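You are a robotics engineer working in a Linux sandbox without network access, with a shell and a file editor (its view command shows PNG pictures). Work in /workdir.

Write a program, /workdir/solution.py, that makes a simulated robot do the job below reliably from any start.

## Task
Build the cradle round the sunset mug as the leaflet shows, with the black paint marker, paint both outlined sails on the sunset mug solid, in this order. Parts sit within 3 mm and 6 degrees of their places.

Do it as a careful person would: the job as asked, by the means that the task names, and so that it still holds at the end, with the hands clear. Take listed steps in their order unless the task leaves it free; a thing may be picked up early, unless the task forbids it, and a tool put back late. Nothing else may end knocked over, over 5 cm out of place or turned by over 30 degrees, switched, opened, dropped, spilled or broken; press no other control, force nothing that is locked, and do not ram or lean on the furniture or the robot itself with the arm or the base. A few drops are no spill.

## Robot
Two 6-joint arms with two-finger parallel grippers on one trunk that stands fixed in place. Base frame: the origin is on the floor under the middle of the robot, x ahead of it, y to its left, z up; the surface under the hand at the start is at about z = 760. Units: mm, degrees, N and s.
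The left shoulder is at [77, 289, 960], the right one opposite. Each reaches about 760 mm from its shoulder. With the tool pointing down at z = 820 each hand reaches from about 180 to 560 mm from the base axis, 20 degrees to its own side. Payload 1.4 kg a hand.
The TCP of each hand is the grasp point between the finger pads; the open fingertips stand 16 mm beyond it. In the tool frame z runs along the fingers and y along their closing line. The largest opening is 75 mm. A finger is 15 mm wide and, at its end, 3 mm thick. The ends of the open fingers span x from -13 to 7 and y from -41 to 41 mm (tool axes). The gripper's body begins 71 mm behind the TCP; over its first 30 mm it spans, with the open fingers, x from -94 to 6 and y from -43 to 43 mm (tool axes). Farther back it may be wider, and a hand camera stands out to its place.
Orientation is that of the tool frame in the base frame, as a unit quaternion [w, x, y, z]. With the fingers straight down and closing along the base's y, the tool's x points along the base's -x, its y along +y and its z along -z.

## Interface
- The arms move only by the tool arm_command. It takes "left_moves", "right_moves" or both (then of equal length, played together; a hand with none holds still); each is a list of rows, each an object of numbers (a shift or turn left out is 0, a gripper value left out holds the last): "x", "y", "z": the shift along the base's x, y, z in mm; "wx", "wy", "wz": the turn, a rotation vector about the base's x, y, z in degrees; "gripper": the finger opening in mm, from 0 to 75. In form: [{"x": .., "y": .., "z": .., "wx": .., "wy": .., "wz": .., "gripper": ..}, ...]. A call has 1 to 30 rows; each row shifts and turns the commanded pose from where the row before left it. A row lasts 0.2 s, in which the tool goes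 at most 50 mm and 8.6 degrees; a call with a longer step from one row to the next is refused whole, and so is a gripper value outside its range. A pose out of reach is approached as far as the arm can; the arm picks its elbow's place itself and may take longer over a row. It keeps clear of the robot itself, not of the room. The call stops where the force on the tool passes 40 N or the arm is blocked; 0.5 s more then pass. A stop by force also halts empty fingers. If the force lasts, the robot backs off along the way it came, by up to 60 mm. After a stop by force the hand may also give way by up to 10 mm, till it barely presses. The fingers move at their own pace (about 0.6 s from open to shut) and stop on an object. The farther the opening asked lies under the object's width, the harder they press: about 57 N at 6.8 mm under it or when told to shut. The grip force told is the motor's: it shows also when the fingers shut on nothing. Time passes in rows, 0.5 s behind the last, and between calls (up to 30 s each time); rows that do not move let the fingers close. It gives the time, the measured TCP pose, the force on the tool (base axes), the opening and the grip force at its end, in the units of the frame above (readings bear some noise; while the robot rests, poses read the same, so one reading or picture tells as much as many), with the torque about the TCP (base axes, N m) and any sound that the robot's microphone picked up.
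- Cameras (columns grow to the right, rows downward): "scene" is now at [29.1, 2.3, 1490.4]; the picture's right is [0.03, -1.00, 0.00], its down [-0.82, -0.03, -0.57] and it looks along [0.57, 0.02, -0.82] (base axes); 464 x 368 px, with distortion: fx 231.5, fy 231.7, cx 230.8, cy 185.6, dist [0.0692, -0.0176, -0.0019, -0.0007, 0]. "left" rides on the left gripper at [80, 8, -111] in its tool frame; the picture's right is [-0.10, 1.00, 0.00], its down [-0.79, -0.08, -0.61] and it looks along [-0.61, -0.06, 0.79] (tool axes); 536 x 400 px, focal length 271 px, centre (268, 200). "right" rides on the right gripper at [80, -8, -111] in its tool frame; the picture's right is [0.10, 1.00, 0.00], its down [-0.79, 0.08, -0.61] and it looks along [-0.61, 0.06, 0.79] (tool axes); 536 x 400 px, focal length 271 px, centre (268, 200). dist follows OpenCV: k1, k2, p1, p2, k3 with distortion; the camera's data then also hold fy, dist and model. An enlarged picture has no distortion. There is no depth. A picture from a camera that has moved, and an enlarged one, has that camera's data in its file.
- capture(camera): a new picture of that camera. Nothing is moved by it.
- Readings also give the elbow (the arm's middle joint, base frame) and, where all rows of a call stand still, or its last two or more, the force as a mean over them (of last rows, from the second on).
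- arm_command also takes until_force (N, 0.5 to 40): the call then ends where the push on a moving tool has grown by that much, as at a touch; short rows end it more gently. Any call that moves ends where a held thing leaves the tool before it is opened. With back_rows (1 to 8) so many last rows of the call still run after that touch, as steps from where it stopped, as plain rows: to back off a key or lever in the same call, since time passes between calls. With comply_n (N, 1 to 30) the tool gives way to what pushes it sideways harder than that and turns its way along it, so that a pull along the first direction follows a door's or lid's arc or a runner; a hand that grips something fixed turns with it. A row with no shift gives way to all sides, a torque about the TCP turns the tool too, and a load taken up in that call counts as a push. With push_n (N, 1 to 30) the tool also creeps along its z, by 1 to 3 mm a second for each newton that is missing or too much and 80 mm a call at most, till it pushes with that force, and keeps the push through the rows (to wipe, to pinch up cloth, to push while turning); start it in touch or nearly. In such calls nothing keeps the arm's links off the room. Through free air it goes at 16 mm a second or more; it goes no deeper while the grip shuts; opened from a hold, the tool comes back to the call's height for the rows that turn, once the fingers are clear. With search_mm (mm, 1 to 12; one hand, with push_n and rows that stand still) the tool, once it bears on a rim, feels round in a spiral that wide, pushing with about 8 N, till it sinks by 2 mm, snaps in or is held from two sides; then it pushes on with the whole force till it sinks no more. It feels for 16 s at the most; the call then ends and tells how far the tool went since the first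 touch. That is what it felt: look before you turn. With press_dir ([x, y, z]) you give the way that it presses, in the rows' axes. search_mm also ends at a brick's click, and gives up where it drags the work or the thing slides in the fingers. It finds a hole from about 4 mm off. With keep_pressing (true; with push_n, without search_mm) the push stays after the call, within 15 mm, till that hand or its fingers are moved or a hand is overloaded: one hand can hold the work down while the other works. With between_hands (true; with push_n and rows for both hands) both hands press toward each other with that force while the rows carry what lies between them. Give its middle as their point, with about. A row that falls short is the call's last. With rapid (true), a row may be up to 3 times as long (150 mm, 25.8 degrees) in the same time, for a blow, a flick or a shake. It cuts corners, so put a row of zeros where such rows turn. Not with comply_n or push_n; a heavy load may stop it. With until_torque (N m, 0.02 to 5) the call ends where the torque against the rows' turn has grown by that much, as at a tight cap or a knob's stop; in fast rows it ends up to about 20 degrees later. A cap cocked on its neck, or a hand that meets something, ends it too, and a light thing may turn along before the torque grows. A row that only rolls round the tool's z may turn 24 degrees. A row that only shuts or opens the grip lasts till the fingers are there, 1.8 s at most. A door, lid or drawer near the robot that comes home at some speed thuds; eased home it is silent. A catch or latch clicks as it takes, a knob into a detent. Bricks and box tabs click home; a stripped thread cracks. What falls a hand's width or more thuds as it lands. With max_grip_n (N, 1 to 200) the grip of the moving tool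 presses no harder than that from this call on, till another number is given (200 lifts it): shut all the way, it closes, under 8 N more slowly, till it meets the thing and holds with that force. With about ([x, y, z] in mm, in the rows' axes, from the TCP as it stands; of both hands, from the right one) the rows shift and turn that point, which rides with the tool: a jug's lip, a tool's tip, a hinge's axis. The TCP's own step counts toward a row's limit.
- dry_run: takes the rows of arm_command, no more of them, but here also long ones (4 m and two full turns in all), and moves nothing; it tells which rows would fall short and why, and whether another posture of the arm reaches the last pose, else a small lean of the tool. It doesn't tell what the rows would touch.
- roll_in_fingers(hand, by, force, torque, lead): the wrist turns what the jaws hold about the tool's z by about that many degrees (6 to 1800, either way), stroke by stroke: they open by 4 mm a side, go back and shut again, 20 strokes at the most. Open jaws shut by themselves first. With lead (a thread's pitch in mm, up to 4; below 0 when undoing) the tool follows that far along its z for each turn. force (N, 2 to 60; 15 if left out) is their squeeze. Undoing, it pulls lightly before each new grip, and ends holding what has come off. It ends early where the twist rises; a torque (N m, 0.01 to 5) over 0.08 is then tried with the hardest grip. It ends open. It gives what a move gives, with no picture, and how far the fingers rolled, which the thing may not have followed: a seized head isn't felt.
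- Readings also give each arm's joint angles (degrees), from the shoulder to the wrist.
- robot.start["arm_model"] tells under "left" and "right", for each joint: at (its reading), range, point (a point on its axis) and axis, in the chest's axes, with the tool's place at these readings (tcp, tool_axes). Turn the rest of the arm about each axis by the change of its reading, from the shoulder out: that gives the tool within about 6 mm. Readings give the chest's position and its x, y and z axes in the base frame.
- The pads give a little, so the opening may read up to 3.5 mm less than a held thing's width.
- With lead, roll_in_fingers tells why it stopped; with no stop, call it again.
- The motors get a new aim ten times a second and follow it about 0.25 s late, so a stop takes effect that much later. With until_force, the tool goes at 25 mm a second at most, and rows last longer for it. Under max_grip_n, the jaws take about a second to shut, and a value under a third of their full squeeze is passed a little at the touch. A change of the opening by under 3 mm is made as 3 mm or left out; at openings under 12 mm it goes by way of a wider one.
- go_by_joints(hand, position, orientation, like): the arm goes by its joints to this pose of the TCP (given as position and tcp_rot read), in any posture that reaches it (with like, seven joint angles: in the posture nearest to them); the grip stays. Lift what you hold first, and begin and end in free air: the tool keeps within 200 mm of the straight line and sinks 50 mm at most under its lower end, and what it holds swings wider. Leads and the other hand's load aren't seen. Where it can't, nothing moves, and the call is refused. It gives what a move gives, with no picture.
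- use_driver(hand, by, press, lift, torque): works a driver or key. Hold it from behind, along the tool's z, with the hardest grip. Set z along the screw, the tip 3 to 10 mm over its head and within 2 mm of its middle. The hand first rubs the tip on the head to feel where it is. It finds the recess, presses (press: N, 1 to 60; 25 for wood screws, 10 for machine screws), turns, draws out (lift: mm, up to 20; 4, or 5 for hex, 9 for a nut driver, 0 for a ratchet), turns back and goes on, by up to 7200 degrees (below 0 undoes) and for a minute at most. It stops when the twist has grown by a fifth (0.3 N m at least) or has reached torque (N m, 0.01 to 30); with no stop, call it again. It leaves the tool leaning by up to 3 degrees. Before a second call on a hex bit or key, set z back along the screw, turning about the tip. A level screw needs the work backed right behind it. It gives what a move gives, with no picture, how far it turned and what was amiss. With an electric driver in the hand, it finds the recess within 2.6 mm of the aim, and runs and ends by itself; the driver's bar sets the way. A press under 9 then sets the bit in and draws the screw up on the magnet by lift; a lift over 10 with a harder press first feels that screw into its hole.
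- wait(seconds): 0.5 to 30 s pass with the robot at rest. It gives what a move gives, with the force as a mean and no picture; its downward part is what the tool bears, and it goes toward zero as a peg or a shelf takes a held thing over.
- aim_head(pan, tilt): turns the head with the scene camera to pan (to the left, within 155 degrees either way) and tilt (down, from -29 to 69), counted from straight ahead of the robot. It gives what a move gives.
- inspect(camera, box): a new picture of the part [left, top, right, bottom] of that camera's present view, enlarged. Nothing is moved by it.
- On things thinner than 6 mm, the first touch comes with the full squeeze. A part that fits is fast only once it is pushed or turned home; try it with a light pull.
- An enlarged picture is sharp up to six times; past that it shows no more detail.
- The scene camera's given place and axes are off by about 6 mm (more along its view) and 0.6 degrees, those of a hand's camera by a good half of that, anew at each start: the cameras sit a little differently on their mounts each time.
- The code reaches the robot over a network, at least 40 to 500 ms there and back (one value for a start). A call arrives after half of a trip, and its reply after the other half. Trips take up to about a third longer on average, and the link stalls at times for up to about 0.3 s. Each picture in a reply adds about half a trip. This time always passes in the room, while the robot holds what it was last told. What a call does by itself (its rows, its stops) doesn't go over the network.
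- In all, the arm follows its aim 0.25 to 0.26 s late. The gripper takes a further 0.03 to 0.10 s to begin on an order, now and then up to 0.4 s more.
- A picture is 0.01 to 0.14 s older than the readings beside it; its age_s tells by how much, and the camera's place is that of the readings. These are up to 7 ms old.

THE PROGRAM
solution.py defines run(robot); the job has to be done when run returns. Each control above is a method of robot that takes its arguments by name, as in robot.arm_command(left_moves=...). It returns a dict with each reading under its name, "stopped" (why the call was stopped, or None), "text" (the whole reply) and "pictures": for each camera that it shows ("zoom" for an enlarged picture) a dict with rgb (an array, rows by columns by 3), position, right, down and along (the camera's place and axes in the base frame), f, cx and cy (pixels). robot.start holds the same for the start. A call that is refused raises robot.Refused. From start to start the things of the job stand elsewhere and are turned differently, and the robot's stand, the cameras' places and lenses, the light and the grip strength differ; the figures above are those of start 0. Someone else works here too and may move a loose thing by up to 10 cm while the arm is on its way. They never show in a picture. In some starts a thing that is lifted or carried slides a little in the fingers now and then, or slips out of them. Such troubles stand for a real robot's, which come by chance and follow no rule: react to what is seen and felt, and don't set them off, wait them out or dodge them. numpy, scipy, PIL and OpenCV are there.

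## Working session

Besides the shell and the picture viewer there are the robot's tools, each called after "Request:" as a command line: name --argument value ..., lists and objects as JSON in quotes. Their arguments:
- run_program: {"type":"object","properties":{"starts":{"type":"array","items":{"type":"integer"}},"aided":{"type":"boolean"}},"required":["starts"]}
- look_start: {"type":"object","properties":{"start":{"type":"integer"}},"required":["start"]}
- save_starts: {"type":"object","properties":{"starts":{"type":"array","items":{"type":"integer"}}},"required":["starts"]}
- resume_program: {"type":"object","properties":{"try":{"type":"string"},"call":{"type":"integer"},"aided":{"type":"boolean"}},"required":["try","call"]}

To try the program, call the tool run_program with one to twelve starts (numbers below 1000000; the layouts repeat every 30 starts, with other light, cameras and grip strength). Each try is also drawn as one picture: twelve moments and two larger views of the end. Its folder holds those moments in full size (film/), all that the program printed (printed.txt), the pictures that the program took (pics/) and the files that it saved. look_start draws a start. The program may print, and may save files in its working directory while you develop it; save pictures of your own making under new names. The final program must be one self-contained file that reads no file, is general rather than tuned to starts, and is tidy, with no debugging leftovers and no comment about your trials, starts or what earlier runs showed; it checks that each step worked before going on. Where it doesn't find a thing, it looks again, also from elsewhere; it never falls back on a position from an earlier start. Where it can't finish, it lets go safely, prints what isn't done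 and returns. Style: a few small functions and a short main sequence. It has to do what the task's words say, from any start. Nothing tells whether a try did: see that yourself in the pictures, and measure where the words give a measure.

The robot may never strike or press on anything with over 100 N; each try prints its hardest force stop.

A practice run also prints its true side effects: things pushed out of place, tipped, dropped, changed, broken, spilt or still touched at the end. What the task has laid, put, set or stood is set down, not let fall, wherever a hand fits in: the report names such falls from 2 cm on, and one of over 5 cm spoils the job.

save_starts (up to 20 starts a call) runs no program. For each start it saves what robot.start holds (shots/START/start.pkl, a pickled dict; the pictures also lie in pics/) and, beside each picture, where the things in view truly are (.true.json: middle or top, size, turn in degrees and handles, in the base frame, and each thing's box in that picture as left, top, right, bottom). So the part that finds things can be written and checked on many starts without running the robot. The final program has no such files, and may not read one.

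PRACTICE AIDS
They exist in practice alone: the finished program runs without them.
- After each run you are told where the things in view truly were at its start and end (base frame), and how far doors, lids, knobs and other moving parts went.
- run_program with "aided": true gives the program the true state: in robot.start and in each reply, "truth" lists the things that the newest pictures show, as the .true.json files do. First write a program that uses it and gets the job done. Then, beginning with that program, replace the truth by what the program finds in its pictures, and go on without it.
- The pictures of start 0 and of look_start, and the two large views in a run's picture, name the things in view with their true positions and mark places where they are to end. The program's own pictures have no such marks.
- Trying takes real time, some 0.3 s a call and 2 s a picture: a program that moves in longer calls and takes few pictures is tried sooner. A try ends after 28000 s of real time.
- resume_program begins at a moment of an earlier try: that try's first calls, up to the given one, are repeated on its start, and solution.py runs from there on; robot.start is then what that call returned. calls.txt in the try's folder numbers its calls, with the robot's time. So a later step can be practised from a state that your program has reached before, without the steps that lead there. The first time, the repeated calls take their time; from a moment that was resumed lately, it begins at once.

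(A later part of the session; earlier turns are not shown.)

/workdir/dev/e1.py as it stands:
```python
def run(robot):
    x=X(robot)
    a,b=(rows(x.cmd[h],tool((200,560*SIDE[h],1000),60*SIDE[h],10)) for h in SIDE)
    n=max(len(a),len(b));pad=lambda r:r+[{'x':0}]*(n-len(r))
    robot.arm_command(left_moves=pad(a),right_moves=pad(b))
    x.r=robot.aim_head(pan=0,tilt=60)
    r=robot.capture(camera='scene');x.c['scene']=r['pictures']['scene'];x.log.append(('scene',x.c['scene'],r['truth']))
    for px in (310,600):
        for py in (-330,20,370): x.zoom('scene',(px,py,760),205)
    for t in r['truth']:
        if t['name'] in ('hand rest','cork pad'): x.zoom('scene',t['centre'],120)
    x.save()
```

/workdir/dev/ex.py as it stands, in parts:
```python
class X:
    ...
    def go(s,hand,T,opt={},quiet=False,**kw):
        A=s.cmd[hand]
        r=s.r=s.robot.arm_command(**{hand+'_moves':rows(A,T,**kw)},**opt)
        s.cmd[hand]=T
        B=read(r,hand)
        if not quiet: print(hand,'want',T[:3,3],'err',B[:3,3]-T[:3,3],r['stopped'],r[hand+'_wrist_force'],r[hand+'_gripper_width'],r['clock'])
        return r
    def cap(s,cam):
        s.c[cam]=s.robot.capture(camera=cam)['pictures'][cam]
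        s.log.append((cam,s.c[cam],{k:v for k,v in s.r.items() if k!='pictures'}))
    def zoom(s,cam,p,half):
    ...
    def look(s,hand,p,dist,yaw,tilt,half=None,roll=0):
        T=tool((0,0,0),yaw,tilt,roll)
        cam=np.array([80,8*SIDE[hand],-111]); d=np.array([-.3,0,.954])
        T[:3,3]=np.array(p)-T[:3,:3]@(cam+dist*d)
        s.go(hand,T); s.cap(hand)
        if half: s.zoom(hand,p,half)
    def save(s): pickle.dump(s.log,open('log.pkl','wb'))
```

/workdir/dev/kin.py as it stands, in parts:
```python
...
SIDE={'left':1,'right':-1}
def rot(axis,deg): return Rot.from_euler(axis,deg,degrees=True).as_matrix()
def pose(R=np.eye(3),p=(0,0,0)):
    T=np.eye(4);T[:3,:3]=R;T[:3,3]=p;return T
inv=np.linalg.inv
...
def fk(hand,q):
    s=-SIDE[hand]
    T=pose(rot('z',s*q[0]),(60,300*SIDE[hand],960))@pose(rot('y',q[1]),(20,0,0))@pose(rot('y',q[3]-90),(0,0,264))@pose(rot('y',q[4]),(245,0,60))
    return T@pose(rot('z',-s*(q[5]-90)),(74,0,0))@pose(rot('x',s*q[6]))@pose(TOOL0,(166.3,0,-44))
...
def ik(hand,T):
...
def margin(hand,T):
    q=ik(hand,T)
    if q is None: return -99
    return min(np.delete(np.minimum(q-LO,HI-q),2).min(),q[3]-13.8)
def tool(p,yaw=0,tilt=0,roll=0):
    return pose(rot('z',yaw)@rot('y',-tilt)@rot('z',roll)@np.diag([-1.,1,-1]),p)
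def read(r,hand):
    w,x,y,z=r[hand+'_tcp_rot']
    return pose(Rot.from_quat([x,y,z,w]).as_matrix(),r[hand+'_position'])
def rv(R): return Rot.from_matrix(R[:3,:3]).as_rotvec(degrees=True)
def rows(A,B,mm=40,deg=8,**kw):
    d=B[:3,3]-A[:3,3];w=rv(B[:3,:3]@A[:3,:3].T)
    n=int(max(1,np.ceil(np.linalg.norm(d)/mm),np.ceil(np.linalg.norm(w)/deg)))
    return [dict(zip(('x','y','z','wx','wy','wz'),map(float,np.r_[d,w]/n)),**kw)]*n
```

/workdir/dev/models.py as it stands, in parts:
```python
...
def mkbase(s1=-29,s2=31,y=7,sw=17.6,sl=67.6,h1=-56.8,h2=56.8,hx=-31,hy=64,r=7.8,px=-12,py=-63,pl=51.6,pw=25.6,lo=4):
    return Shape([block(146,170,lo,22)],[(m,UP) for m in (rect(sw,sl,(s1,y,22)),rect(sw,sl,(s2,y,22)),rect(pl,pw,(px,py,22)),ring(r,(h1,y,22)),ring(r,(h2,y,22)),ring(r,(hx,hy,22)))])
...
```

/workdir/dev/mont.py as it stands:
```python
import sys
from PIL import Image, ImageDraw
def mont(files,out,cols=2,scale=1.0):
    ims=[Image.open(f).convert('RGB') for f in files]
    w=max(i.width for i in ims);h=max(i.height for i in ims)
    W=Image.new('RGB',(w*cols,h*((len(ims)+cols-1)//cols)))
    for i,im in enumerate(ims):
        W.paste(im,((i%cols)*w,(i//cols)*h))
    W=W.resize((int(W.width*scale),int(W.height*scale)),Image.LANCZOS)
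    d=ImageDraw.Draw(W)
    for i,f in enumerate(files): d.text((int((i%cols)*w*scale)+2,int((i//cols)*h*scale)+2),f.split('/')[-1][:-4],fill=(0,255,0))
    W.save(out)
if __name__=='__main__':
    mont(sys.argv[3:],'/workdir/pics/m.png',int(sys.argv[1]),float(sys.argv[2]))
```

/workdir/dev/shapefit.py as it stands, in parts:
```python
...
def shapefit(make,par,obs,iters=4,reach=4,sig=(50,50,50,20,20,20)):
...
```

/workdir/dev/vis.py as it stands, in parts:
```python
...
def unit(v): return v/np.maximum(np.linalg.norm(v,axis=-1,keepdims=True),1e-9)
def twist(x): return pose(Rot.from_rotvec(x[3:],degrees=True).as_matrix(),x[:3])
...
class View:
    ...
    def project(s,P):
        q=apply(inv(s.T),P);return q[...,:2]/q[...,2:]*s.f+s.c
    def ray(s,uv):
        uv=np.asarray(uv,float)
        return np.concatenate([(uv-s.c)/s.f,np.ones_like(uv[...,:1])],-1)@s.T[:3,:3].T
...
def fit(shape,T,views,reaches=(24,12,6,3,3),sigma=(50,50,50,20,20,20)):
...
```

View /workdir/pics/m.png

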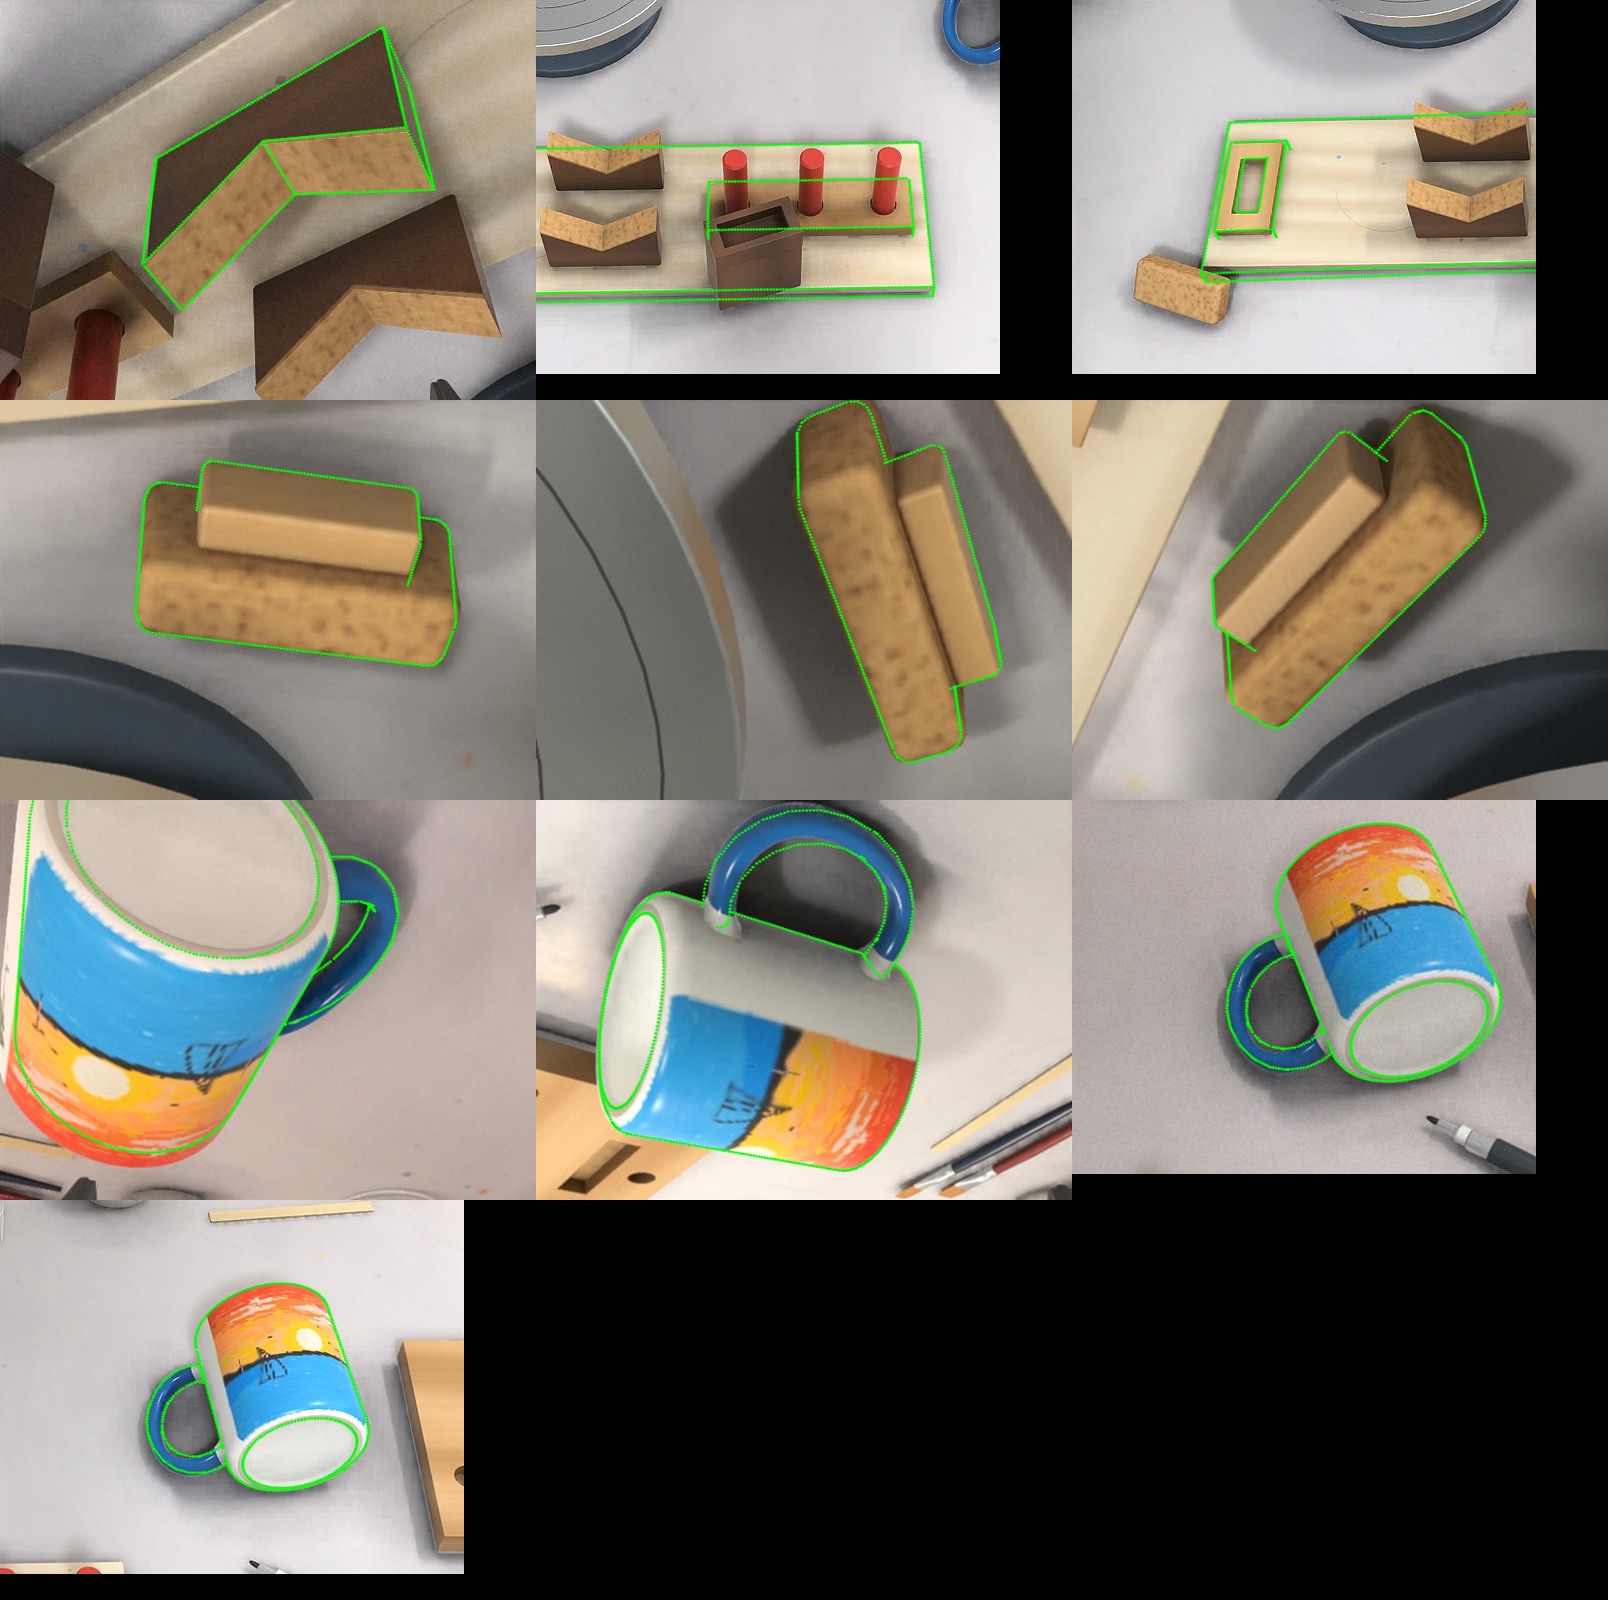

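```bash
cd /workdir/dev; cp e1.py e_survey.py; cat >> kin.py <<'EOF'
JI=[0,1,3,4,5,6]
def jac(hand,q):
    T=fk(hand,q);J=[]
    for j in JI:
        U=fk(hand,q+np.eye(7)[j]*.01);J.append(np.r_[U[:3,3]-T[:3,3],rv(U@inv(T))]/.01)
    return np.array(J).T
def torques(r,hand):
    J=jac(hand,np.array(r[hand+'_joint angles']))
    return J[:3].T@r[hand+'_wrist_force']*.0573+J[3:].T@r[hand+'_wrist_torque']
EOF
cat > t7.py <<'EOF'
exec(open('kin.py').read())
L=pickle.load(open('../runs/008_start1/sys.pkl','rb'));h='right'
E=np.array([(ik(h,c)-ik(h,read(r,h)))[JI] for t,c,r,p in L]);Tq=np.array([torques(r,h) for t,c,r,p in L])
for j in range(6):
    a=np.polyfit(Tq[:,j],E[:,j],1);print(j,a,'res',(np.polyval(a,Tq[:,j])-E[:,j]).std().round(3),'sd',E[:,j].std().round(2),'tau range',Tq[:,j].min().round(2),Tq[:,j].max().round(2))
for i in list(range(3,22))+[40,44,48,52]: print(L[i][0],E[i],-Tq[i],(ik(h,read(L[i][2],h))-ik(h,L[0][1]))[JI])
EOF
python3 t7.py
```

```text
0 [-0.35 -0.04] res 0.143 sd 0.17 tau range -0.62 0.79
1 [ 0.44 -0.59] res 0.783 sd 0.89 tau range -1.62 2.21
2 [-0.22  0.24] res 0.396 sd 0.59 tau range -3.42 4.65
3 [ 0.14 -0.44] res 0.404 sd 0.46 tau range -2.78 3.56
4 [ 0.15 -0.31] res 0.291 sd 0.29 tau range -0.28 0.26
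5 [-0.77 -0.05] res 0.294 sd 0.3 tau range -0.2 0.34
wait [-0.12  0.58 -0.22 -0.6  -0.43 -0.29] [ 0.1  -1.01 -2.32 -1.89 -0.04 -0.09] [ 0.12 -0.58  0.22  0.6   0.43  0.29]
wait [-0.12  0.7  -0.46 -0.38 -0.42 -0.29] [-0.16 -0.93 -2.13 -1.73  0.01 -0.07] [ 0.12 -0.7   0.46  0.38  0.42  0.29]
step0 [-0.1   0.72 -0.42 -0.2  -0.37 -0.17] [-0.29 -1.09 -2.42 -1.93  0.05 -0.1 ] [ 0.12 -0.45 -0.06  0.41  0.38  0.18]
step0 [-0.16  0.4   0.27 -0.45 -0.49 -0.22] [-0.05 -1.53 -3.34 -2.68 -0.05 -0.1 ] [ 0.19  0.14 -1.24  0.87  0.5   0.24]
step0 [-0.1   0.61 -0.18  0.03 -0.45 -0.16] [-0.26  0.4   0.18 -0.06  0.03 -0.08] [ 0.14  0.2  -1.27  0.61  0.46  0.2 ]
step0 [-0.09  0.68 -0.41  0.07 -0.46 -0.15] [ 0.02 -1.39 -2.66 -2.03 -0.04 -0.11] [ 0.14  0.41 -1.54  0.78  0.47  0.2 ]
step0 [-0.11  0.46 -0.01 -0.11 -0.46 -0.17] [-0.16 -0.56 -1.05 -0.77  0.02 -0.11] [ 0.18  0.9  -2.44  1.19  0.48  0.24]
step0 [-0.07  0.59 -0.08 -0.17 -0.45 -0.13] [-0.38 -1.1  -2.42 -1.97  0.1  -0.16] [ 0.15  1.05 -2.86  1.47  0.48  0.21]
step0 [-0.15  0.6  -0.11 -0.05 -0.35 -0.23] [ 0.22 -0.45 -0.82 -0.63 -0.1   0.04] [ 0.24  1.32 -3.34  1.58  0.37  0.32]
step0 [-0.04  0.68 -0.51  0.16 -0.45 -0.1 ] [ 0.08 -1.22 -2.46 -1.97 -0.05 -0.1 ] [ 0.15  1.52 -3.46  1.6   0.47  0.21]
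step0 [-0.04  0.4   0.03 -0.09 -0.45 -0.1 ] [-0.18 -0.29 -1.06 -0.96  0.01 -0.1 ] [ 0.14  1.52 -3.49  1.62  0.47  0.19]
step0 [-0.05  0.15  0.5  -0.32 -0.45 -0.12] [-0.01  0.65  0.28 -0.08 -0.07 -0.  ] [ 0.14  1.49 -3.45  1.62  0.47  0.19]
step0 [-0.08 -0.25  1.09 -0.72 -0.48 -0.13] [-0.2   1.62  1.69  0.92  0.04 -0.04] [ 0.15  1.62 -3.54  1.8   0.5   0.2 ]
step0 [-0.07 -0.36  0.91 -0.69 -0.41 -0.24] [-0.15  0.62  1.14  0.85  0.04 -0.05] [ 0.12  1.45 -2.86  1.55  0.42  0.3 ]
step0 [-0.08 -0.67  1.02 -0.94 -0.46 -0.25] [ 0.13  0.86  1.61  1.23 -0.05 -0.03] [ 0.12  1.48 -2.47  1.58  0.47  0.29]
step0 [-0.07 -0.81  0.82 -0.84 -0.37 -0.24] [-0.28  1.1   1.8   1.27  0.07 -0.07] [ 0.09  1.35 -1.79  1.27  0.37  0.27]
step0 [-0.11 -1.17  0.87 -0.88 -0.41 -0.27] [ 0.09  0.88  2.06  1.7  -0.07  0.01] [ 0.12  1.44 -1.35  1.09  0.42  0.28]
step0 [-0.12 -1.49  1.18 -1.09 -0.44 -0.27] [-0.05  0.35  1.91  1.83 -0.04 -0.04] [ 0.12  1.49 -1.18  1.09  0.44  0.27]
step1 [-0.08 -1.26  0.72 -0.87 -0.43 -0.24] [-0.44  1.05  2.47  2.    0.09 -0.02] [ 0.2   1.23 -0.66  0.84  0.46  0.35]
step2 [-0.25 -1.42  0.24 -0.23 -0.46 -0.29] [-0.18 -0.26  0.7   0.93  0.03 -0.06] [ 0.25  1.24 -0.84  1.    0.46  0.29]
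step2 [-0.14 -1.47 -0.15  0.1  -0.45 -0.18] [-0.08 -1.1  -0.58  0.06  0.   -0.12] [ 0.14  1.11 -1.05  1.46  0.45  0.18]
step2 [-0.17 -1.29  0.44 -0.66 -0.45 -0.21] [-0.36 -0.53 -0.15  0.17  0.1  -0.08] [ 0.17  1.11 -1.03  1.44  0.45  0.21]
step2 [-0.14 -1.13  1.03 -1.31 -0.43 -0.19] [-0.19  0.24  0.74  0.61 -0.   -0.01] [ 0.14  1.13 -1.03  1.31  0.43  0.19]
```

```bash
cd /workdir/dev; cat > ex2.py <<'EOF'
class Y(X):
    def __init__(s,robot):
        X.__init__(s,robot);s.D={h:np.eye(4) for h in SIDE};s.off={h:np.zeros(3) for h in SIDE}
    def tips(s,h):
        s.cap(h);v=View(s.c[h]);v.T=inv(read(s.r,h))@v.T
        m=(v.rgb.max(2)<110).astype(np.uint8);tips=[]
        for sg in (-1,1):
            u=v.project(np.array([6,sg*39,15.])).astype(int)
            ys,xs=np.nonzero(m[u[1]-20:u[1]+30,u[0]-22:u[0]+22]);k=ys<=ys.min()+1
            tips.append((u[0]-22+xs[k].mean(),u[1]-20+ys.min()-.5))
        a,b=v.ray(tips);t=np.linalg.lstsq(np.c_[-a,b],[0,76.8,0],rcond=None)[0]
        s.off[h]=(6,0,15)-(v.T[:3,3]+(a*t[0]+b*t[1])/2);print('cam off',s.off[h])
    def view(s,h):
        s.cap(h);v=View(s.c[h]);R=read(s.r,h);v.T=R@s.D[h]@pose(p=s.off[h])@inv(R)@v.T;return v
    def cal(s,h,S,T):
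        v=s.view(h);R=s.true(h);best=(None,0)
        for a in (-6,-3,0,3,6):
            r=fit(S,R@twist([0,0,0,0,0,a])@inv(R)@T,[v],(24,12,6,3,3))
            if r[1]>best[1]: best=r
        s.D[h]=inv(read(s.r,h))@T@inv(best[0])@R;print('cal',best[1],s.D[h][:3,3],rv(s.D[h]))
    def true(s,h): return read(s.r,h)@s.D[h]
    def to(s,h,T,n=1,opt={},**kw):
        for i in range(n):
            A=read(s.r,h);B=T@inv(s.D[h])
            s.r=s.robot.arm_command(**{h+'_moves':rows(A,B,**kw)},**opt)
        U=s.true(h);print('to',T[:3,3],'err',U[:3,3]-T[:3,3],rv(U@inv(T)),s.r['stopped'],s.r[h+'_gripper_width'],s.r[h+'_grip_force'],'m',round(margin(h,B)))
    def grip(s,h,w,**kw):
        s.r=s.robot.arm_command(**{h+'_moves':[{'gripper':w},{'x':0}]},**kw);print('grip',s.r[h+'_gripper_width'],s.r[h+'_grip_force'],s.r['stopped'])
    def truth(s,name,half=130):
        r=s.robot.capture(camera='scene');s.c['scene']=r['pictures']['scene']
        for t in r['truth']:
            if t['name']==name: print('   TRUTH',name,t['centre'],t['yaw'],t['tilt']);s.zoom('scene',t['centre'],half);return t
Rm=rot('z',7)@np.c_[(0,1,0),(0,0,1),(1,0,0)]@rot('z',-26)
def handle_grasp(k,t,deep=7):
    k=np.radians(k);p=np.array([50+28.5*np.cos(k),0,1+32.5*np.sin(k)]);n=unit(np.array([32.5*np.cos(k),0,28.5*np.sin(k)]))
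    z=np.array([0,-1.,0]);R=np.c_[np.cross(n,z),n,z]@rot('y',-t)
    return pose(R,p)@pose(p=(-1,0,-(16-deep)))
EOF
cat > e1.py <<'EOF'
def run(robot):
    x=Y(robot);h='right'
    x.go(h,tool((300,-350,880),0,0));x.tips(h)
    x.look(h,(575,-355,780),260,15,25)
    x.cal(h,mkbase(),pose(p=(575,-355,760)))
    Tm=pose(Rm,np.array((590,-165,792))-21*Rm[:,0])
    G=Tm@handle_grasp(-25,25,6);print(G)
    up=lambda d:pose(p=(0,0,d))
    x.to(h,up(90)@G,gripper=26)
    x.to(h,G@pose(p=(0,0,-25)),2,mm=15)
    x.cap(h)
    x.to(h,G,2,mm=6);x.cap(h);x.truth('sunset mug')
    x.grip(h,0);x.cap(h);x.truth('sunset mug')
    G=x.true(h)
    x.to(h,up(35)@G,2,mm=5);x.cap(h);x.truth('sunset mug')
    x.r=robot.wait(seconds=15);x.cap(h);x.truth('sunset mug')
    G2=up(35)@Tm@pose(rot('z',30))@inv(Tm)@G
    x.to(h,G2,2,mm=8,deg=4);x.cap(h);x.truth('sunset mug')
    x.r=robot.wait(seconds=15);x.cap(h);x.truth('sunset mug')
    x.to(h,up(35)@G,1,mm=8,deg=4)
    x.to(h,G,1,mm=5);x.grip(h,26);x.truth('sunset mug')
    x.to(h,G@pose(p=(0,0,-100)),mm=15)
    G=tool((563,-355-80.4,789),0,15)
    x.to(h,up(100)@G,gripper=24);x.to(h,up(15)@G,3);x.cap(h);x.to(h,G,2,mm=5);x.grip(h,0);x.cap(h)
    x.to(h,pose(p=(-20,-35,0))@G,2,mm=10);x.truth('cradle base')
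    x.to(h,pose(p=(-250,-35,0))@G,2,mm=15);x.truth('cradle base')
    x.grip(h,24);x.to(h,up(100)@x.true(h),gripper=52)
    t=x.truth('cradle base');TB=pose(rot('z',t['yaw']+90),t['centre'][:2]+[760])
    G=TB@tool((1,0,30),90,0)
    x.to(h,up(80)@G,2);x.cal(h,mkbase(),TB);x.to(h,up(15)@G,3);x.cap(h);x.to(h,G,2,mm=5);x.grip(h,0)
    x.to(h,up(25)@G,2,mm=5);x.truth('cradle base');x.cap(h)
    x.to(h,G,1,mm=5);x.grip(h,52);x.to(h,up(100)@G)
    x.save()
EOF
cat kin.py vis.py models.py ex.py ex2.py e1.py > ../solution.py
```

```text
(no output)
```

Request:
run_program --starts '[0]' --aided true

```text
start 0: the program ran to its end; ended at 122 s after 81 calls; force stops 0; side effects: none; picture: runs/010_start0/film.png
truly, at the start (base frame, mm): vee block middle [410.0, 102.0, 792.0], turned -88.0 degrees; vee block middle [462.0, 103.0, 792.0], turned -88.0 degrees; stop peg middle [438.0, 25.0, 802.0], turned -88.0 degrees; stop peg middle [439.0, -19.0, 802.0], turned -88.0 degrees; stop peg middle [440.0, -63.0, 802.0], turned -88.0 degrees; hand rest middle [393.0, 14.0, 803.0], turned -161.0 degrees; cork pad middle [368.0, 264.0, 772.0], turned -18.0 degrees; sunset mug middle [590.0, -165.0, 792.0], turned -83.0 degrees; black paint marker middle [454.0, -217.0, 766.0], turned 144.0 degrees; small ware board middle [436.0, 85.0, 770.0], turned -88.0 degrees; wheel head middle [615.0, 150.0, 816.0], turned to -0.0 degrees (shut 0.0, open 360.0); banding wheel middle [615.0, 150.0, 780.0], turned -90.0 degrees; cradle base middle [575.0, -355.0, 771.0], turned -90.0 degrees
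truly, at the end (base frame, mm): vee block middle [410.0, 102.0, 792.0], turned -88.0 degrees; vee block middle [462.0, 103.0, 792.0], turned -88.0 degrees; stop peg middle [438.0, 25.0, 802.0], turned -88.0 degrees; stop peg middle [439.0, -19.0, 802.0], turned -88.0 degrees; stop peg middle [440.0, -63.0, 802.0], turned -88.0 degrees; hand rest middle [393.0, 14.0, 803.0], turned -161.0 degrees; cork pad middle [368.0, 264.0, 772.0], turned -18.0 degrees; sunset mug middle [609.0, -165.0, 792.0], turned -66.0 degrees; black paint marker middle [454.0, -217.0, 766.0], turned 144.0 degrees; cradle base middle [388.0, -443.0, 771.0], turned -104.0 degrees; cap of the black marker middle [491.0, -568.0, 766.0], turned -69.0 degrees; small ware board middle [436.0, 85.0, 770.0], turned -88.0 degrees; test tile middle [480.0, -690.0, 763.0], turned -82.0 degrees; cap of the grey marker middle [670.0, -507.0, 770.0], turned -50.0 degrees; cap of the peach marker middle [693.0, -533.0, 770.0], turned -50.0 degrees; white paint marker middle [713.0, -492.0, 770.0], turned 130.0 degrees
truly, parts that move: wheel head turns from 0 (shut) to 360 (open) degrees: -0 at the start, -0 to -0 on the way, -0 at the end; nib of the black marker slides from 0 (shut) to 3 (open) mm: -0 at the start, -0 to -0 on the way, -0 at the end
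e 26.4 0.0 m 15
to [ 557.46 -109.91  799.16] err [ -4.66  -2.5  -10.04] [-0.65  1.1  -0.39] None 26.4 0.0 m 35
to [ 567.93 -115.01  777.04] err [1.9  2.41 7.04] [ 0.17 -1.05 -0.02] None 26.4 0.0 m 32
   TRUTH sunset mug [590.0, -165.0, 792.0] -83.0 90
grip 0.0 40.2 None
   TRUTH sunset mug [609.0, -165.0, 792.0] -66.0 90
to [ 574.35 -113.28  824.03] err [-2.01 -0.32 -4.34] [0.12 1.05 0.23] None 0.0 40.3 m 28
   TRUTH sunset mug [609.0, -165.0, 792.0] -66.0 90
   TRUTH sunset mug [609.0, -165.0, 792.0] -66.0 90
to [ 574.79 -116.83  861.72] err [ 0.01  1.02 -0.03] [ 0.08  0.02 -0.25] None 0.0 40.0 m 44
   TRUTH sunset mug [609.0, -165.0, 792.0] -66.0 90
   TRUTH sunset mug [609.0, -165.0, 792.0] -66.0 90
to [ 574.35 -113.28  824.03] err [ 2.11 -0.43 12.  ] [ 1.67 -1.11  0.04] None 0.0 40.0 m 28
to [ 574.35 -113.28  789.03] err [-0.08 -1.07  0.92] [-0.33  0.27  0.01] None 0.0 40.2 m 32
grip 26.0 0.1 None
   TRUTH sunset mug [609.0, -165.0, 792.0] -66.0 90
to [529.24 -92.86 875.91] err [  0.71   0.91 -14.6 ] [-0.81  1.07  0.53] None 26.0 0.1 m 32
to [ 563.  -435.4  889. ] err [-3.17  2.66 12.75] [-0.59 -0.24 -1.29] None 23.1 0.0 m 5
to [ 563.  -435.4  804. ] err [-0.31 -0.19 -0.25] [ 0.01 -0.05  0.29] None 23.1 0.0 m 33
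to [ 563.  -435.4  789. ] err [-0.01  0.32  4.45] [0.03 0.08 0.18] None 23.1 0.1 m 35
grip 9.2 56.9 None
to [ 543.  -470.4  789. ] err [15.29 19.16  4.76] [ 3.35 -3.22  1.95] None 9.5 56.8 m 38
   TRUTH cradle base [571.0, -362.0, 771.0] -88.0 0
to [ 313.  -470.4  789. ] err [ 31.27 -46.47   0.72] [-10.33  -7.4   -3.37] None 10.6 57.2 m 48
   TRUTH cradle base [399.0, -446.0, 771.0] -98.0 0
grip 23.3 0.1 None
to [ 342.39 -520.96  891.53] err [-128.59   60.17  -37.93] [11.75 28.31 -1.63] None 52.4 0.1 m 58
   TRUTH cradle base [387.0, -445.0, 771.0] -105.0 0
to [ 387.97 -445.26  870.  ] err [ 0.29 -1.9   0.77] [ 0.25 -0.04 -0.08] None 52.4 0.1 m 28
cal 0.9166666666666666 [ 2.94 -0.43 -4.18] [ 1.26  1.21 -0.7 ]
to [ 387.97 -445.26  805.  ] err [-0.47  1.38 -1.91] [0.27 0.   0.33] None 52.4 0.0 m 27
to [ 387.97 -445.26  790.  ] err [2.8 0.8 1.3] [ 0.06 -0.3   0.17] None 52.4 0.1 m 27
grip 42.7 56.9 None
to [ 387.97 -445.26  815.  ] err [-16.22   7.76 -11.2 ] [2.06 3.52 0.18] None 42.7 56.7 m 27
   TRUTH cradle base [370.0, -438.0, 782.0] -104.0 4
to [ 387.97 -445.26  790.  ] err [ 1.48  1.95 11.36] [ 0.75 -0.64  0.16] None 42.7 57.3 m 27
grip 51.7 0.1 None
to [ 387.97 -445.26  890.  ] err [ 7.74 -4.53  4.15] [-0.95 -1.06  0.  ] None 51.7 0.0 m 27
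```

```bash
cd /workdir; head -9 runs/010_start0/printed.txt; ls runs/010_start0/pics/*.png | xargs -n1 basename | tr '\n' ' '; cd runs/010_start0/pics; python3 /workdir/dev/mont.py 4 0.8 $(ls *right.png | sed -n '3,6p') $(ls *zoom.png | sed -n '1,2p;9,11p') $(ls *right.png | tail -3)
```

```text
right want [ 300. -350.  880.] err [ 0.8 -0.3  3.4] None [0.1, 0.4, 2.6] 75.0 1.9
cam off [-3.38  0.99  4.12]
right want [ 518.74 -361.79  905.05] err [-6.04 -1.01  0.35] None [-5.3, 1.4, -1.2] 75.0 4.4
cal 0.9693251533742331 [ 2.14 -1.27 -5.21] [ 1.53 -0.21 -1.18]
[[  -0.77   -0.48    0.42  567.93]
 [  -0.59    0.78   -0.2  -115.01]
 [  -0.23   -0.41   -0.88  777.04]
 [   0.      0.      0.      1.  ]]
to [ 567.93 -115.01  867.04] err [ 8.17 -0.13  2.65] [ 0.99 -0.57  1.42] None 26.4 0.0 m 15
000_left.png 000_right.png 000_scene.png 002_right.png 004_right.png 005_right.png 011_right.png 014_right.png 015_scene.png 016_zoom.png 018_right.png 019_scene.png 020_zoom.png 024_right.png 025_scene.png 026_zoom.png 029_right.png 030_scene.png 031_zoom.png 034_right.png 035_scene.png 036_zoom.png 039_right.png 040_scene.png 041_zoom.png 046_scene.png 047_zoom.png 054_right.png 059_right.png 063_scene.png 064_zoom.png 068_scene.png 069_zoom.png 072_scene.png 073_zoom.png 076_right.png 081_right.png 088_scene.png 089_zoom.png 090_right.png 
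```

View /workdir/pics/m.png

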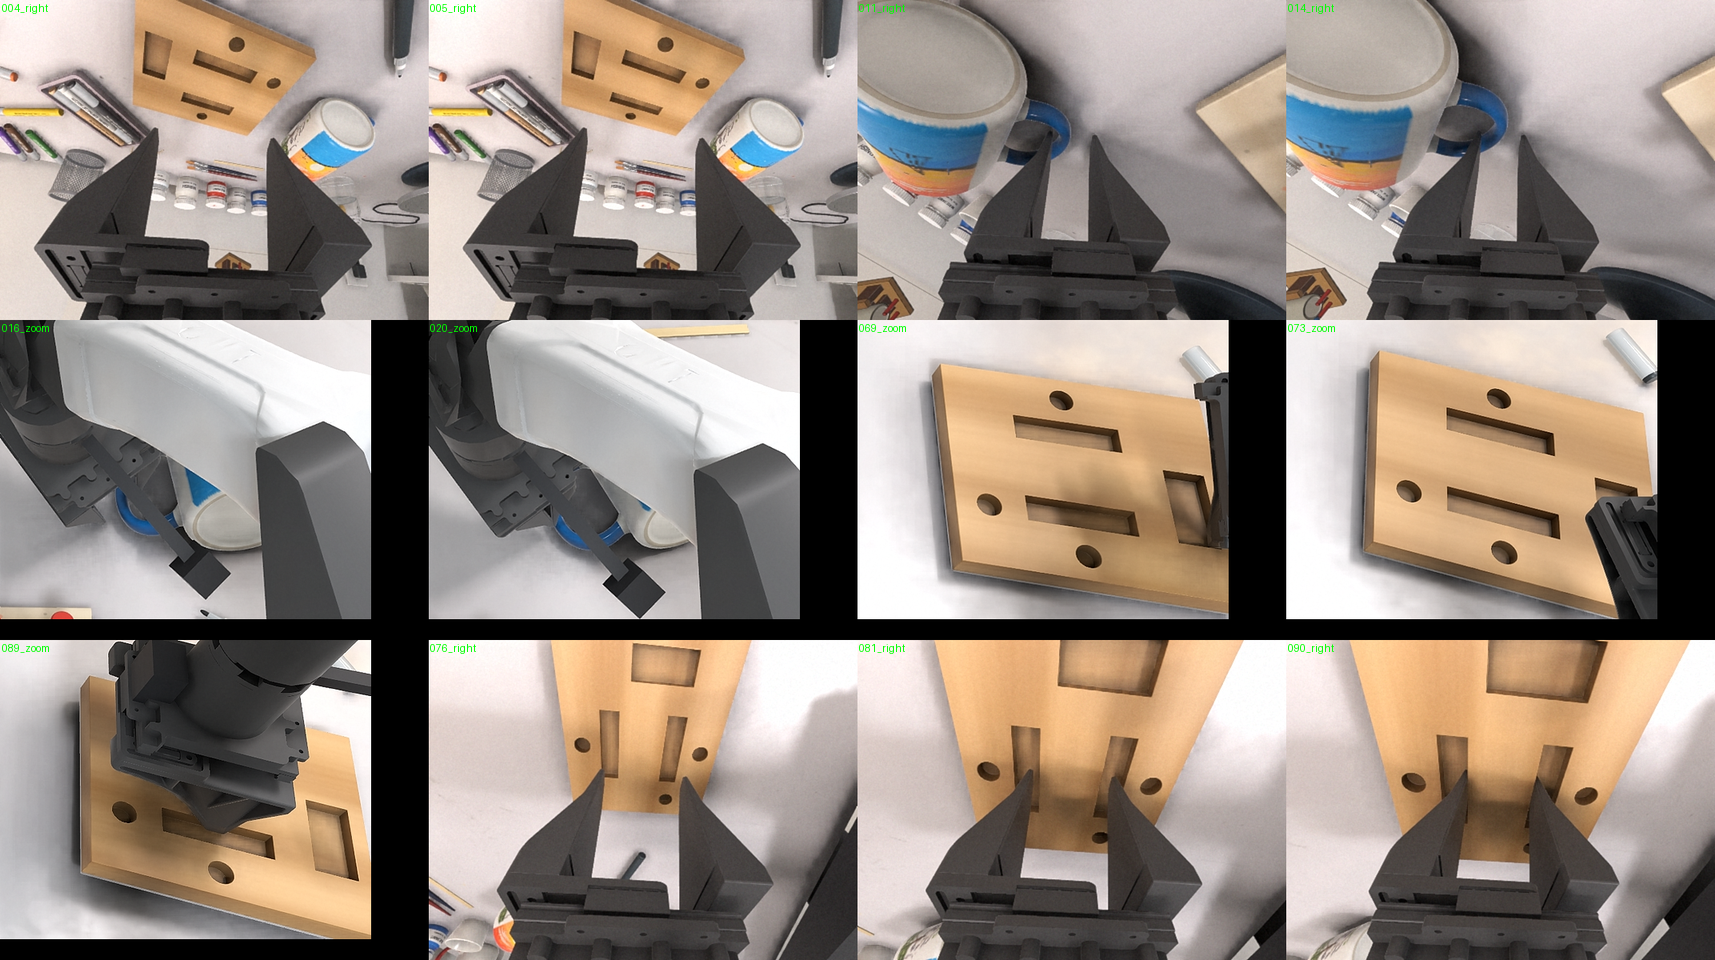

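```bash
cd /workdir/dev
cat > arm.py <<'EOF'
STIFF=np.radians([80,80,80,10,10,10])*1000
def q7(q): return np.insert(q,2,0)
def ik6(h,T):
    q=ik(h,T);return None if q is None else q[JI]
def diff(A,B): return np.r_[A[:3,3]-B[:3,3],rv(A@inv(B))]
def nudge(T,x): return pose(twist(x)[:3,:3]@T[:3,:3],T[:3,3]+x[:3])
class Arm:
    def __init__(s,robot,name):
        s.robot,s.name=robot,name;s.take(robot.start);s.aim=s.read.copy()
        s.lean=np.zeros(6);s.x=np.r_[np.zeros(6),.25,.7,.6,.45,.5,.5]
        s.P=np.diag(np.square([4,4,4,.4,.4,.4,.2,.3,.3,.3,.3,.3]))
    def take(s,r):
        s.r=r;s.read=read(r,s.name);s.q=ik6(s.name,s.read);s.width=r[s.name+'_gripper_width']
    def follow(s,goals,mm=40,deg=7,grip=None,push=(0,0,0,0,0,0),free=True):
        h=s.name;q=q0=s.q;out=[]
        for g in goals:
            J=jac(h,q7((q+g)/2));d=J@(g-q)
            n=int(max(np.linalg.norm(d[:3])/mm,np.linalg.norm(d[3:])/deg))+1
            for p in np.linspace(q,g,n+1)[1:]:
                s.lean=np.clip(s.lean+(p-q)/.1,-1,1);q=p
                J=jac(h,q7(q));f=np.array(push,float)
                give=(np.degrees(J[:3].T@f[:3])+J[3:].T@f[3:])/STIFF
                A=nudge(fk(h,q7(q+s.lean*s.x[6:]+give)),s.x[:6])
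                out+=rows(s.aim,A,49,8.5,**({} if grip is None else {'gripper':grip}));s.aim=A
        for i in range(0,len(out),30): s.take(s.robot.arm_command(**{h+'_moves':out[i:i+30]}))
        if free:
            H=np.c_[inv(J),np.diag(s.lean)];moved=abs(s.q-q0)>.25 if len(goals)==1 else abs(g-goals[-2])>.4
            s.P+=np.diag(np.square([.7,.7,.7,.07,.07,.07]+[.04]*6))
            K=s.P@H.T@inv(H@s.P@H.T+np.diag(np.where(moved,.1,.6)**2))
            s.x+=K@(q-s.q);s.P-=K@H@s.P
class Z(Y):
    def __init__(s,robot):
        Y.__init__(s,robot);s.a={h:Arm(robot,h) for h in SIDE}
    def go(s,h,T,gripper=None): s.a[h].follow([ik6(h,T)],grip=gripper);s.r=s.a[h].r
    def to(s,h,T,n=1,**kw):
        a=s.a[h];E=[]
        for i in range(n):
            a.follow([ik6(h,T@inv(s.D[h]))],**kw);s.r=a.r;E.append(diff(s.true(h),T).round(1))
        print('to',T[:3,3].round(),*[e[:3] for e in E],E[-1][3:],s.r['stopped'] or '',a.width)
up=lambda d:pose(p=(0,0,d))
EOF
cat > e1.py <<'EOF'
def run(robot):
    x=Z(robot);h='right';a=x.a[h]
    x.go(h,tool((300,-350,880),0,0));x.tips(h)
    rng=np.random.default_rng(1)
    for k in range(5): x.to(h,tool(np.array((330,-200,850))+rng.uniform(-10,10,3),0,10),3)
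    q=a.q.copy();E=[]
    for k in range(6):
        a.follow([q-(1,1.5,1.5,-1.5,1.5,1.5),q],free=False);E.append(a.q-q)
    print(np.array(E),a.x)
    x.look(h,(575,-355,780),260,15,25)
    x.cal(h,mkbase(),pose(p=(575,-355,760)))
    Tm=pose(Rm,np.array((590,-165,792))-21*Rm[:,0])
    G=Tm@handle_grasp(-15,23,6)
    x.to(h,up(90)@G,grip=26)
    x.to(h,G@pose(p=(0,0,-25)),2,mm=15)
    x.to(h,G,1,mm=6,free=False,push=(0,0,-1.5,0,0,0));x.cap(h)
    x.grip(h,0,max_grip_n=15);x.grip(h,0,max_grip_n=200);x.cap(h);x.truth('sunset mug');a.take(x.r)
    G=x.true(h);c=Tm[:3,3]-G[:3,3];w=np.r_[0,0,3,np.cross(c,(0,0,3))]
    x.to(h,up(35)@G,1,mm=5,free=False,push=w);x.cap(h);x.truth('sunset mug')
    x.r=robot.wait(seconds=15);x.cap(h);x.truth('sunset mug')
    G2=up(35)@Tm@pose(rot('z',30))@inv(Tm)@G
    x.to(h,G2,1,mm=8,deg=4,free=False,push=w);x.cap(h);x.truth('sunset mug')
    x.r=robot.wait(seconds=15);x.cap(h);x.truth('sunset mug')
    x.to(h,up(35)@G,1,mm=8,deg=4,free=False,push=w)
    x.to(h,G,1,mm=5,free=False);x.grip(h,26);x.truth('sunset mug')
    x.to(h,G@pose(p=(0,0,-100)),mm=15)
    x.save()
EOF
cat kin.py vis.py models.py ex.py ex2.py arm.py e1.py > ../solution.py
```

```text
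(no output)
```

Request:
run_program --starts '[0]' --aided true

```text
start 0: the program crashed; ended at 30 s after 26 calls; force stops 0; side effects: none; picture: runs/011_start0/film.png
truly, at the start (base frame, mm): vee block middle [410.0, 102.0, 792.0], turned -88.0 degrees; vee block middle [462.0, 103.0, 792.0], turned -88.0 degrees; stop peg middle [438.0, 25.0, 802.0], turned -88.0 degrees; stop peg middle [439.0, -19.0, 802.0], turned -88.0 degrees; stop peg middle [440.0, -63.0, 802.0], turned -88.0 degrees; hand rest middle [393.0, 14.0, 803.0], turned -161.0 degrees; cork pad middle [368.0, 264.0, 772.0], turned -18.0 degrees; sunset mug middle [590.0, -165.0, 792.0], turned -83.0 degrees; black paint marker middle [454.0, -217.0, 766.0], turned 144.0 degrees; small ware board middle [436.0, 85.0, 770.0], turned -88.0 degrees; wheel head middle [615.0, 150.0, 816.0], turned to -0.0 degrees (shut 0.0, open 360.0); banding wheel middle [615.0, 150.0, 780.0], turned -90.0 degrees; cradle base middle [575.0, -355.0, 771.0], turned -90.0 degrees
truly, at the end (base frame, mm): vee block middle [410.0, 102.0, 792.0], turned -88.0 degrees; vee block middle [462.0, 103.0, 792.0], turned -88.0 degrees; stop peg middle [438.0, 25.0, 802.0], turned -88.0 degrees; stop peg middle [439.0, -19.0, 802.0], turned -88.0 degrees; stop peg middle [440.0, -63.0, 802.0], turned -88.0 degrees; hand rest middle [393.0, 14.0, 803.0], turned -161.0 degrees; cork pad middle [368.0, 264.0, 772.0], turned -18.0 degrees; sunset mug middle [590.0, -165.0, 792.0], turned -83.0 degrees; black paint marker middle [454.0, -217.0, 766.0], turned 144.0 degrees; cradle base middle [575.0, -355.0, 771.0], turned -90.0 degrees; cap of the black marker middle [482.0, -535.0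, 766.0], turned -64.0 degrees; small ware board middle [436.0, 85.0, 770.0], turned -88.0 degrees; cap of the grey marker middle [670.0, -507.0, 770.0], turned -50.0 degrees; grey paint marker middle [711.0, -472.0, 770.0], turned -50.0 degrees; white paint marker middle [713.0, -492.0, 770.0], turned 130.0 degrees; marker tray middle [715.0, -486.0, 767.0], turned -140.0 degrees
truly, parts that move: wheel head turns from 0 (shut) to 360 (open) degrees: -0 at the start, -0 to -0 on the way, -0 at the end
cam off [-3.37  0.82  4.09]
to [ 330. -191.  843.] [-0.1  4.4 -1.4] [-1.5  1.2 -1. ] [-1.2  0.8 -0.7] [-0.3  0.4  0.3]  75.0
to [ 339. -204.  848.] [3.1 1.9 2.7] [-0.2 -0.3  0. ] [ 0.1 -0.3  0.1] [ 0.1 -0.1  0. ]  75.0
to [ 337. -202.  851.] [ 1.5 -1.5 -0.7] [ 2.2 -1.3  2.2] [ 1.7 -0.5  1.8] [ 0.1 -0.4 -0.3]  75.0
to [ 321. -195.  851.] [ 1.4 -2.  -0.2] [-0.2  1.9  0.6] [-1.3  0.   0.2] [0.1 0.1 0. ]  75.0
to [ 327. -194.  846.] [-0.8  0.3  0.4] [0.2 1.2 0.5] [ 0.1  0.1 -0.1] [-0.  -0.1  0.3]  75.0
[[-0.03  0.04 -0.91  0.36 -0.06 -0.04]
 [-0.16 -0.16 -0.54  0.14 -0.19 -0.16]
 [-0.16 -0.2   0.09 -0.3  -0.13 -0.28]
 [-0.29 -0.2  -0.33  0.17 -0.3  -0.39]
 [-0.22 -0.03 -0.25 -0.29 -0.21 -0.34]
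 [-0.2   0.02 -0.12 -0.45 -0.2  -0.2 ]] [ 0.96  1.07  0.73  0.12 -0.23  0.06  0.12  0.56  0.49  0.22  0.28  0.29]
cal 0.9777777777777777 [ 1.45  0.26 -4.86] [ 1.44 -0.17 -1.38]
Traceback (most recent call last):
  File "solution.py", line 308, in run
    x.to(h,up(90)@G,grip=26)
    ~~~~^^^^^^^^^^^^^^^^^^^^
  File "solution.py", line 292, in to
    a.follow([ik6(h,T@inv(s.D[h]))],**kw);s.r=a.r;E.append(diff(s.true(h),T).round(1))
    ~~~~~~~~^^^^^^^^^^^^^^^^^^^^^^^^^^^^^
  File "solution.py", line 271, in follow
    J=jac(h,q7((q+g)/2));d=J@(g-q)
                ~^~
TypeError: unsupported operand type(s) for +: 'float' and 'NoneType'
```

```bash
cd /workdir/dev; cp e1.py e_mug.py; cat > e1.py <<'EOF'
def run(robot):
    h='right';aim=[read(robot.start,h)];L={}
    def cmd(qs,tag):
        out=[]
        for q in qs:
            A=fk(h,q7(q));out+=rows(aim[0],A);aim[0]=A
        r=robot.arm_command(right_moves=out)
        L.setdefault(tag,[]).append((qs[-1]-q0,ik6(h,read(r,h))-q0,np.array(r[h+'_joint angles'])[JI]-q0,r[h+'_wrist_force']+r[h+'_wrist_torque'],diff(read(r,h),A)))
    q0=ik6(h,tool((300,-150,920),30,55))
    cmd([q0],'a')
    d=np.array([2,3,3,-3,3,3.])
    for k in range(8): cmd([q0-d*f for f in (.5,1,1,1,.75,.5,.25,0,0,0)],'slow')
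    for k in range(8): cmd([q0-d*f for f in (.5,1,1,1,0,0,0)],'fast')
    for k in range(8): cmd([q0-d*.5*(-1)**(i//2)*(1-(i//2)/14) for i in range(30)],'dith')
    for k in range(3): cmd([q0],'still')
    for j in range(6):
        for a in list(np.arange(1,15)*.15)+list(2.1-np.arange(1,15)*.15): cmd([q0+np.eye(6)[j]*a],'j%d'%j)
    pickle.dump(L,open('sys.pkl','wb'))
EOF
cat kin.py vis.py models.py ex.py ex2.py arm.py e1.py > ../solution.py
```

```text
(no output)
```

Request:
run_program --starts '[5]'

```text
start 5: the program ran to its end; ended at 296 s after 196 calls; force stops 0; side effects: none; picture: runs/012_start5/film.png
truly, at the start (base frame, mm): vee block middle [505.0, 255.0, 792.0], turned -95.0 degrees; vee block middle [557.0, 250.0, 792.0], turned -95.0 degrees; stop peg middle [524.0, 175.0, 802.0], turned -95.0 degrees; stop peg middle [521.0, 131.0, 802.0], turned -95.0 degrees; stop peg middle [517.0, 87.0, 802.0], turned -95.0 degrees; hand rest middle [623.0, 153.0, 772.0], turned -153.0 degrees; cork pad middle [493.0, 427.0, 772.0], turned 86.0 degrees; sunset mug middle [690.0, -15.0, 792.0], turned -83.0 degrees; black paint marker middle [568.0, -133.0, 766.0], turned 146.0 degrees; small ware board middle [530.0, 235.0, 770.0], turned -95.0 degrees
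truly, at the end (base frame, mm): vee block middle [505.0, 255.0, 792.0], turned -95.0 degrees; vee block middle [557.0, 250.0, 792.0], turned -95.0 degrees; stop peg middle [524.0, 175.0, 802.0], turned -95.0 degrees; stop peg middle [521.0, 131.0, 802.0], turned -95.0 degrees; stop peg middle [517.0, 87.0, 802.0], turned -95.0 degrees; hand rest middle [623.0, 153.0, 772.0], turned -153.0 degrees; cork pad middle [493.0, 427.0, 772.0], turned 86.0 degrees; sunset mug middle [690.0, -15.0, 792.0], turned -83.0 degrees; black paint marker middle [568.0, -133.0, 766.0], turned 146.0 degrees; cradle base middle [675.0, -205.0, 771.0], turned -90.0 degrees
```

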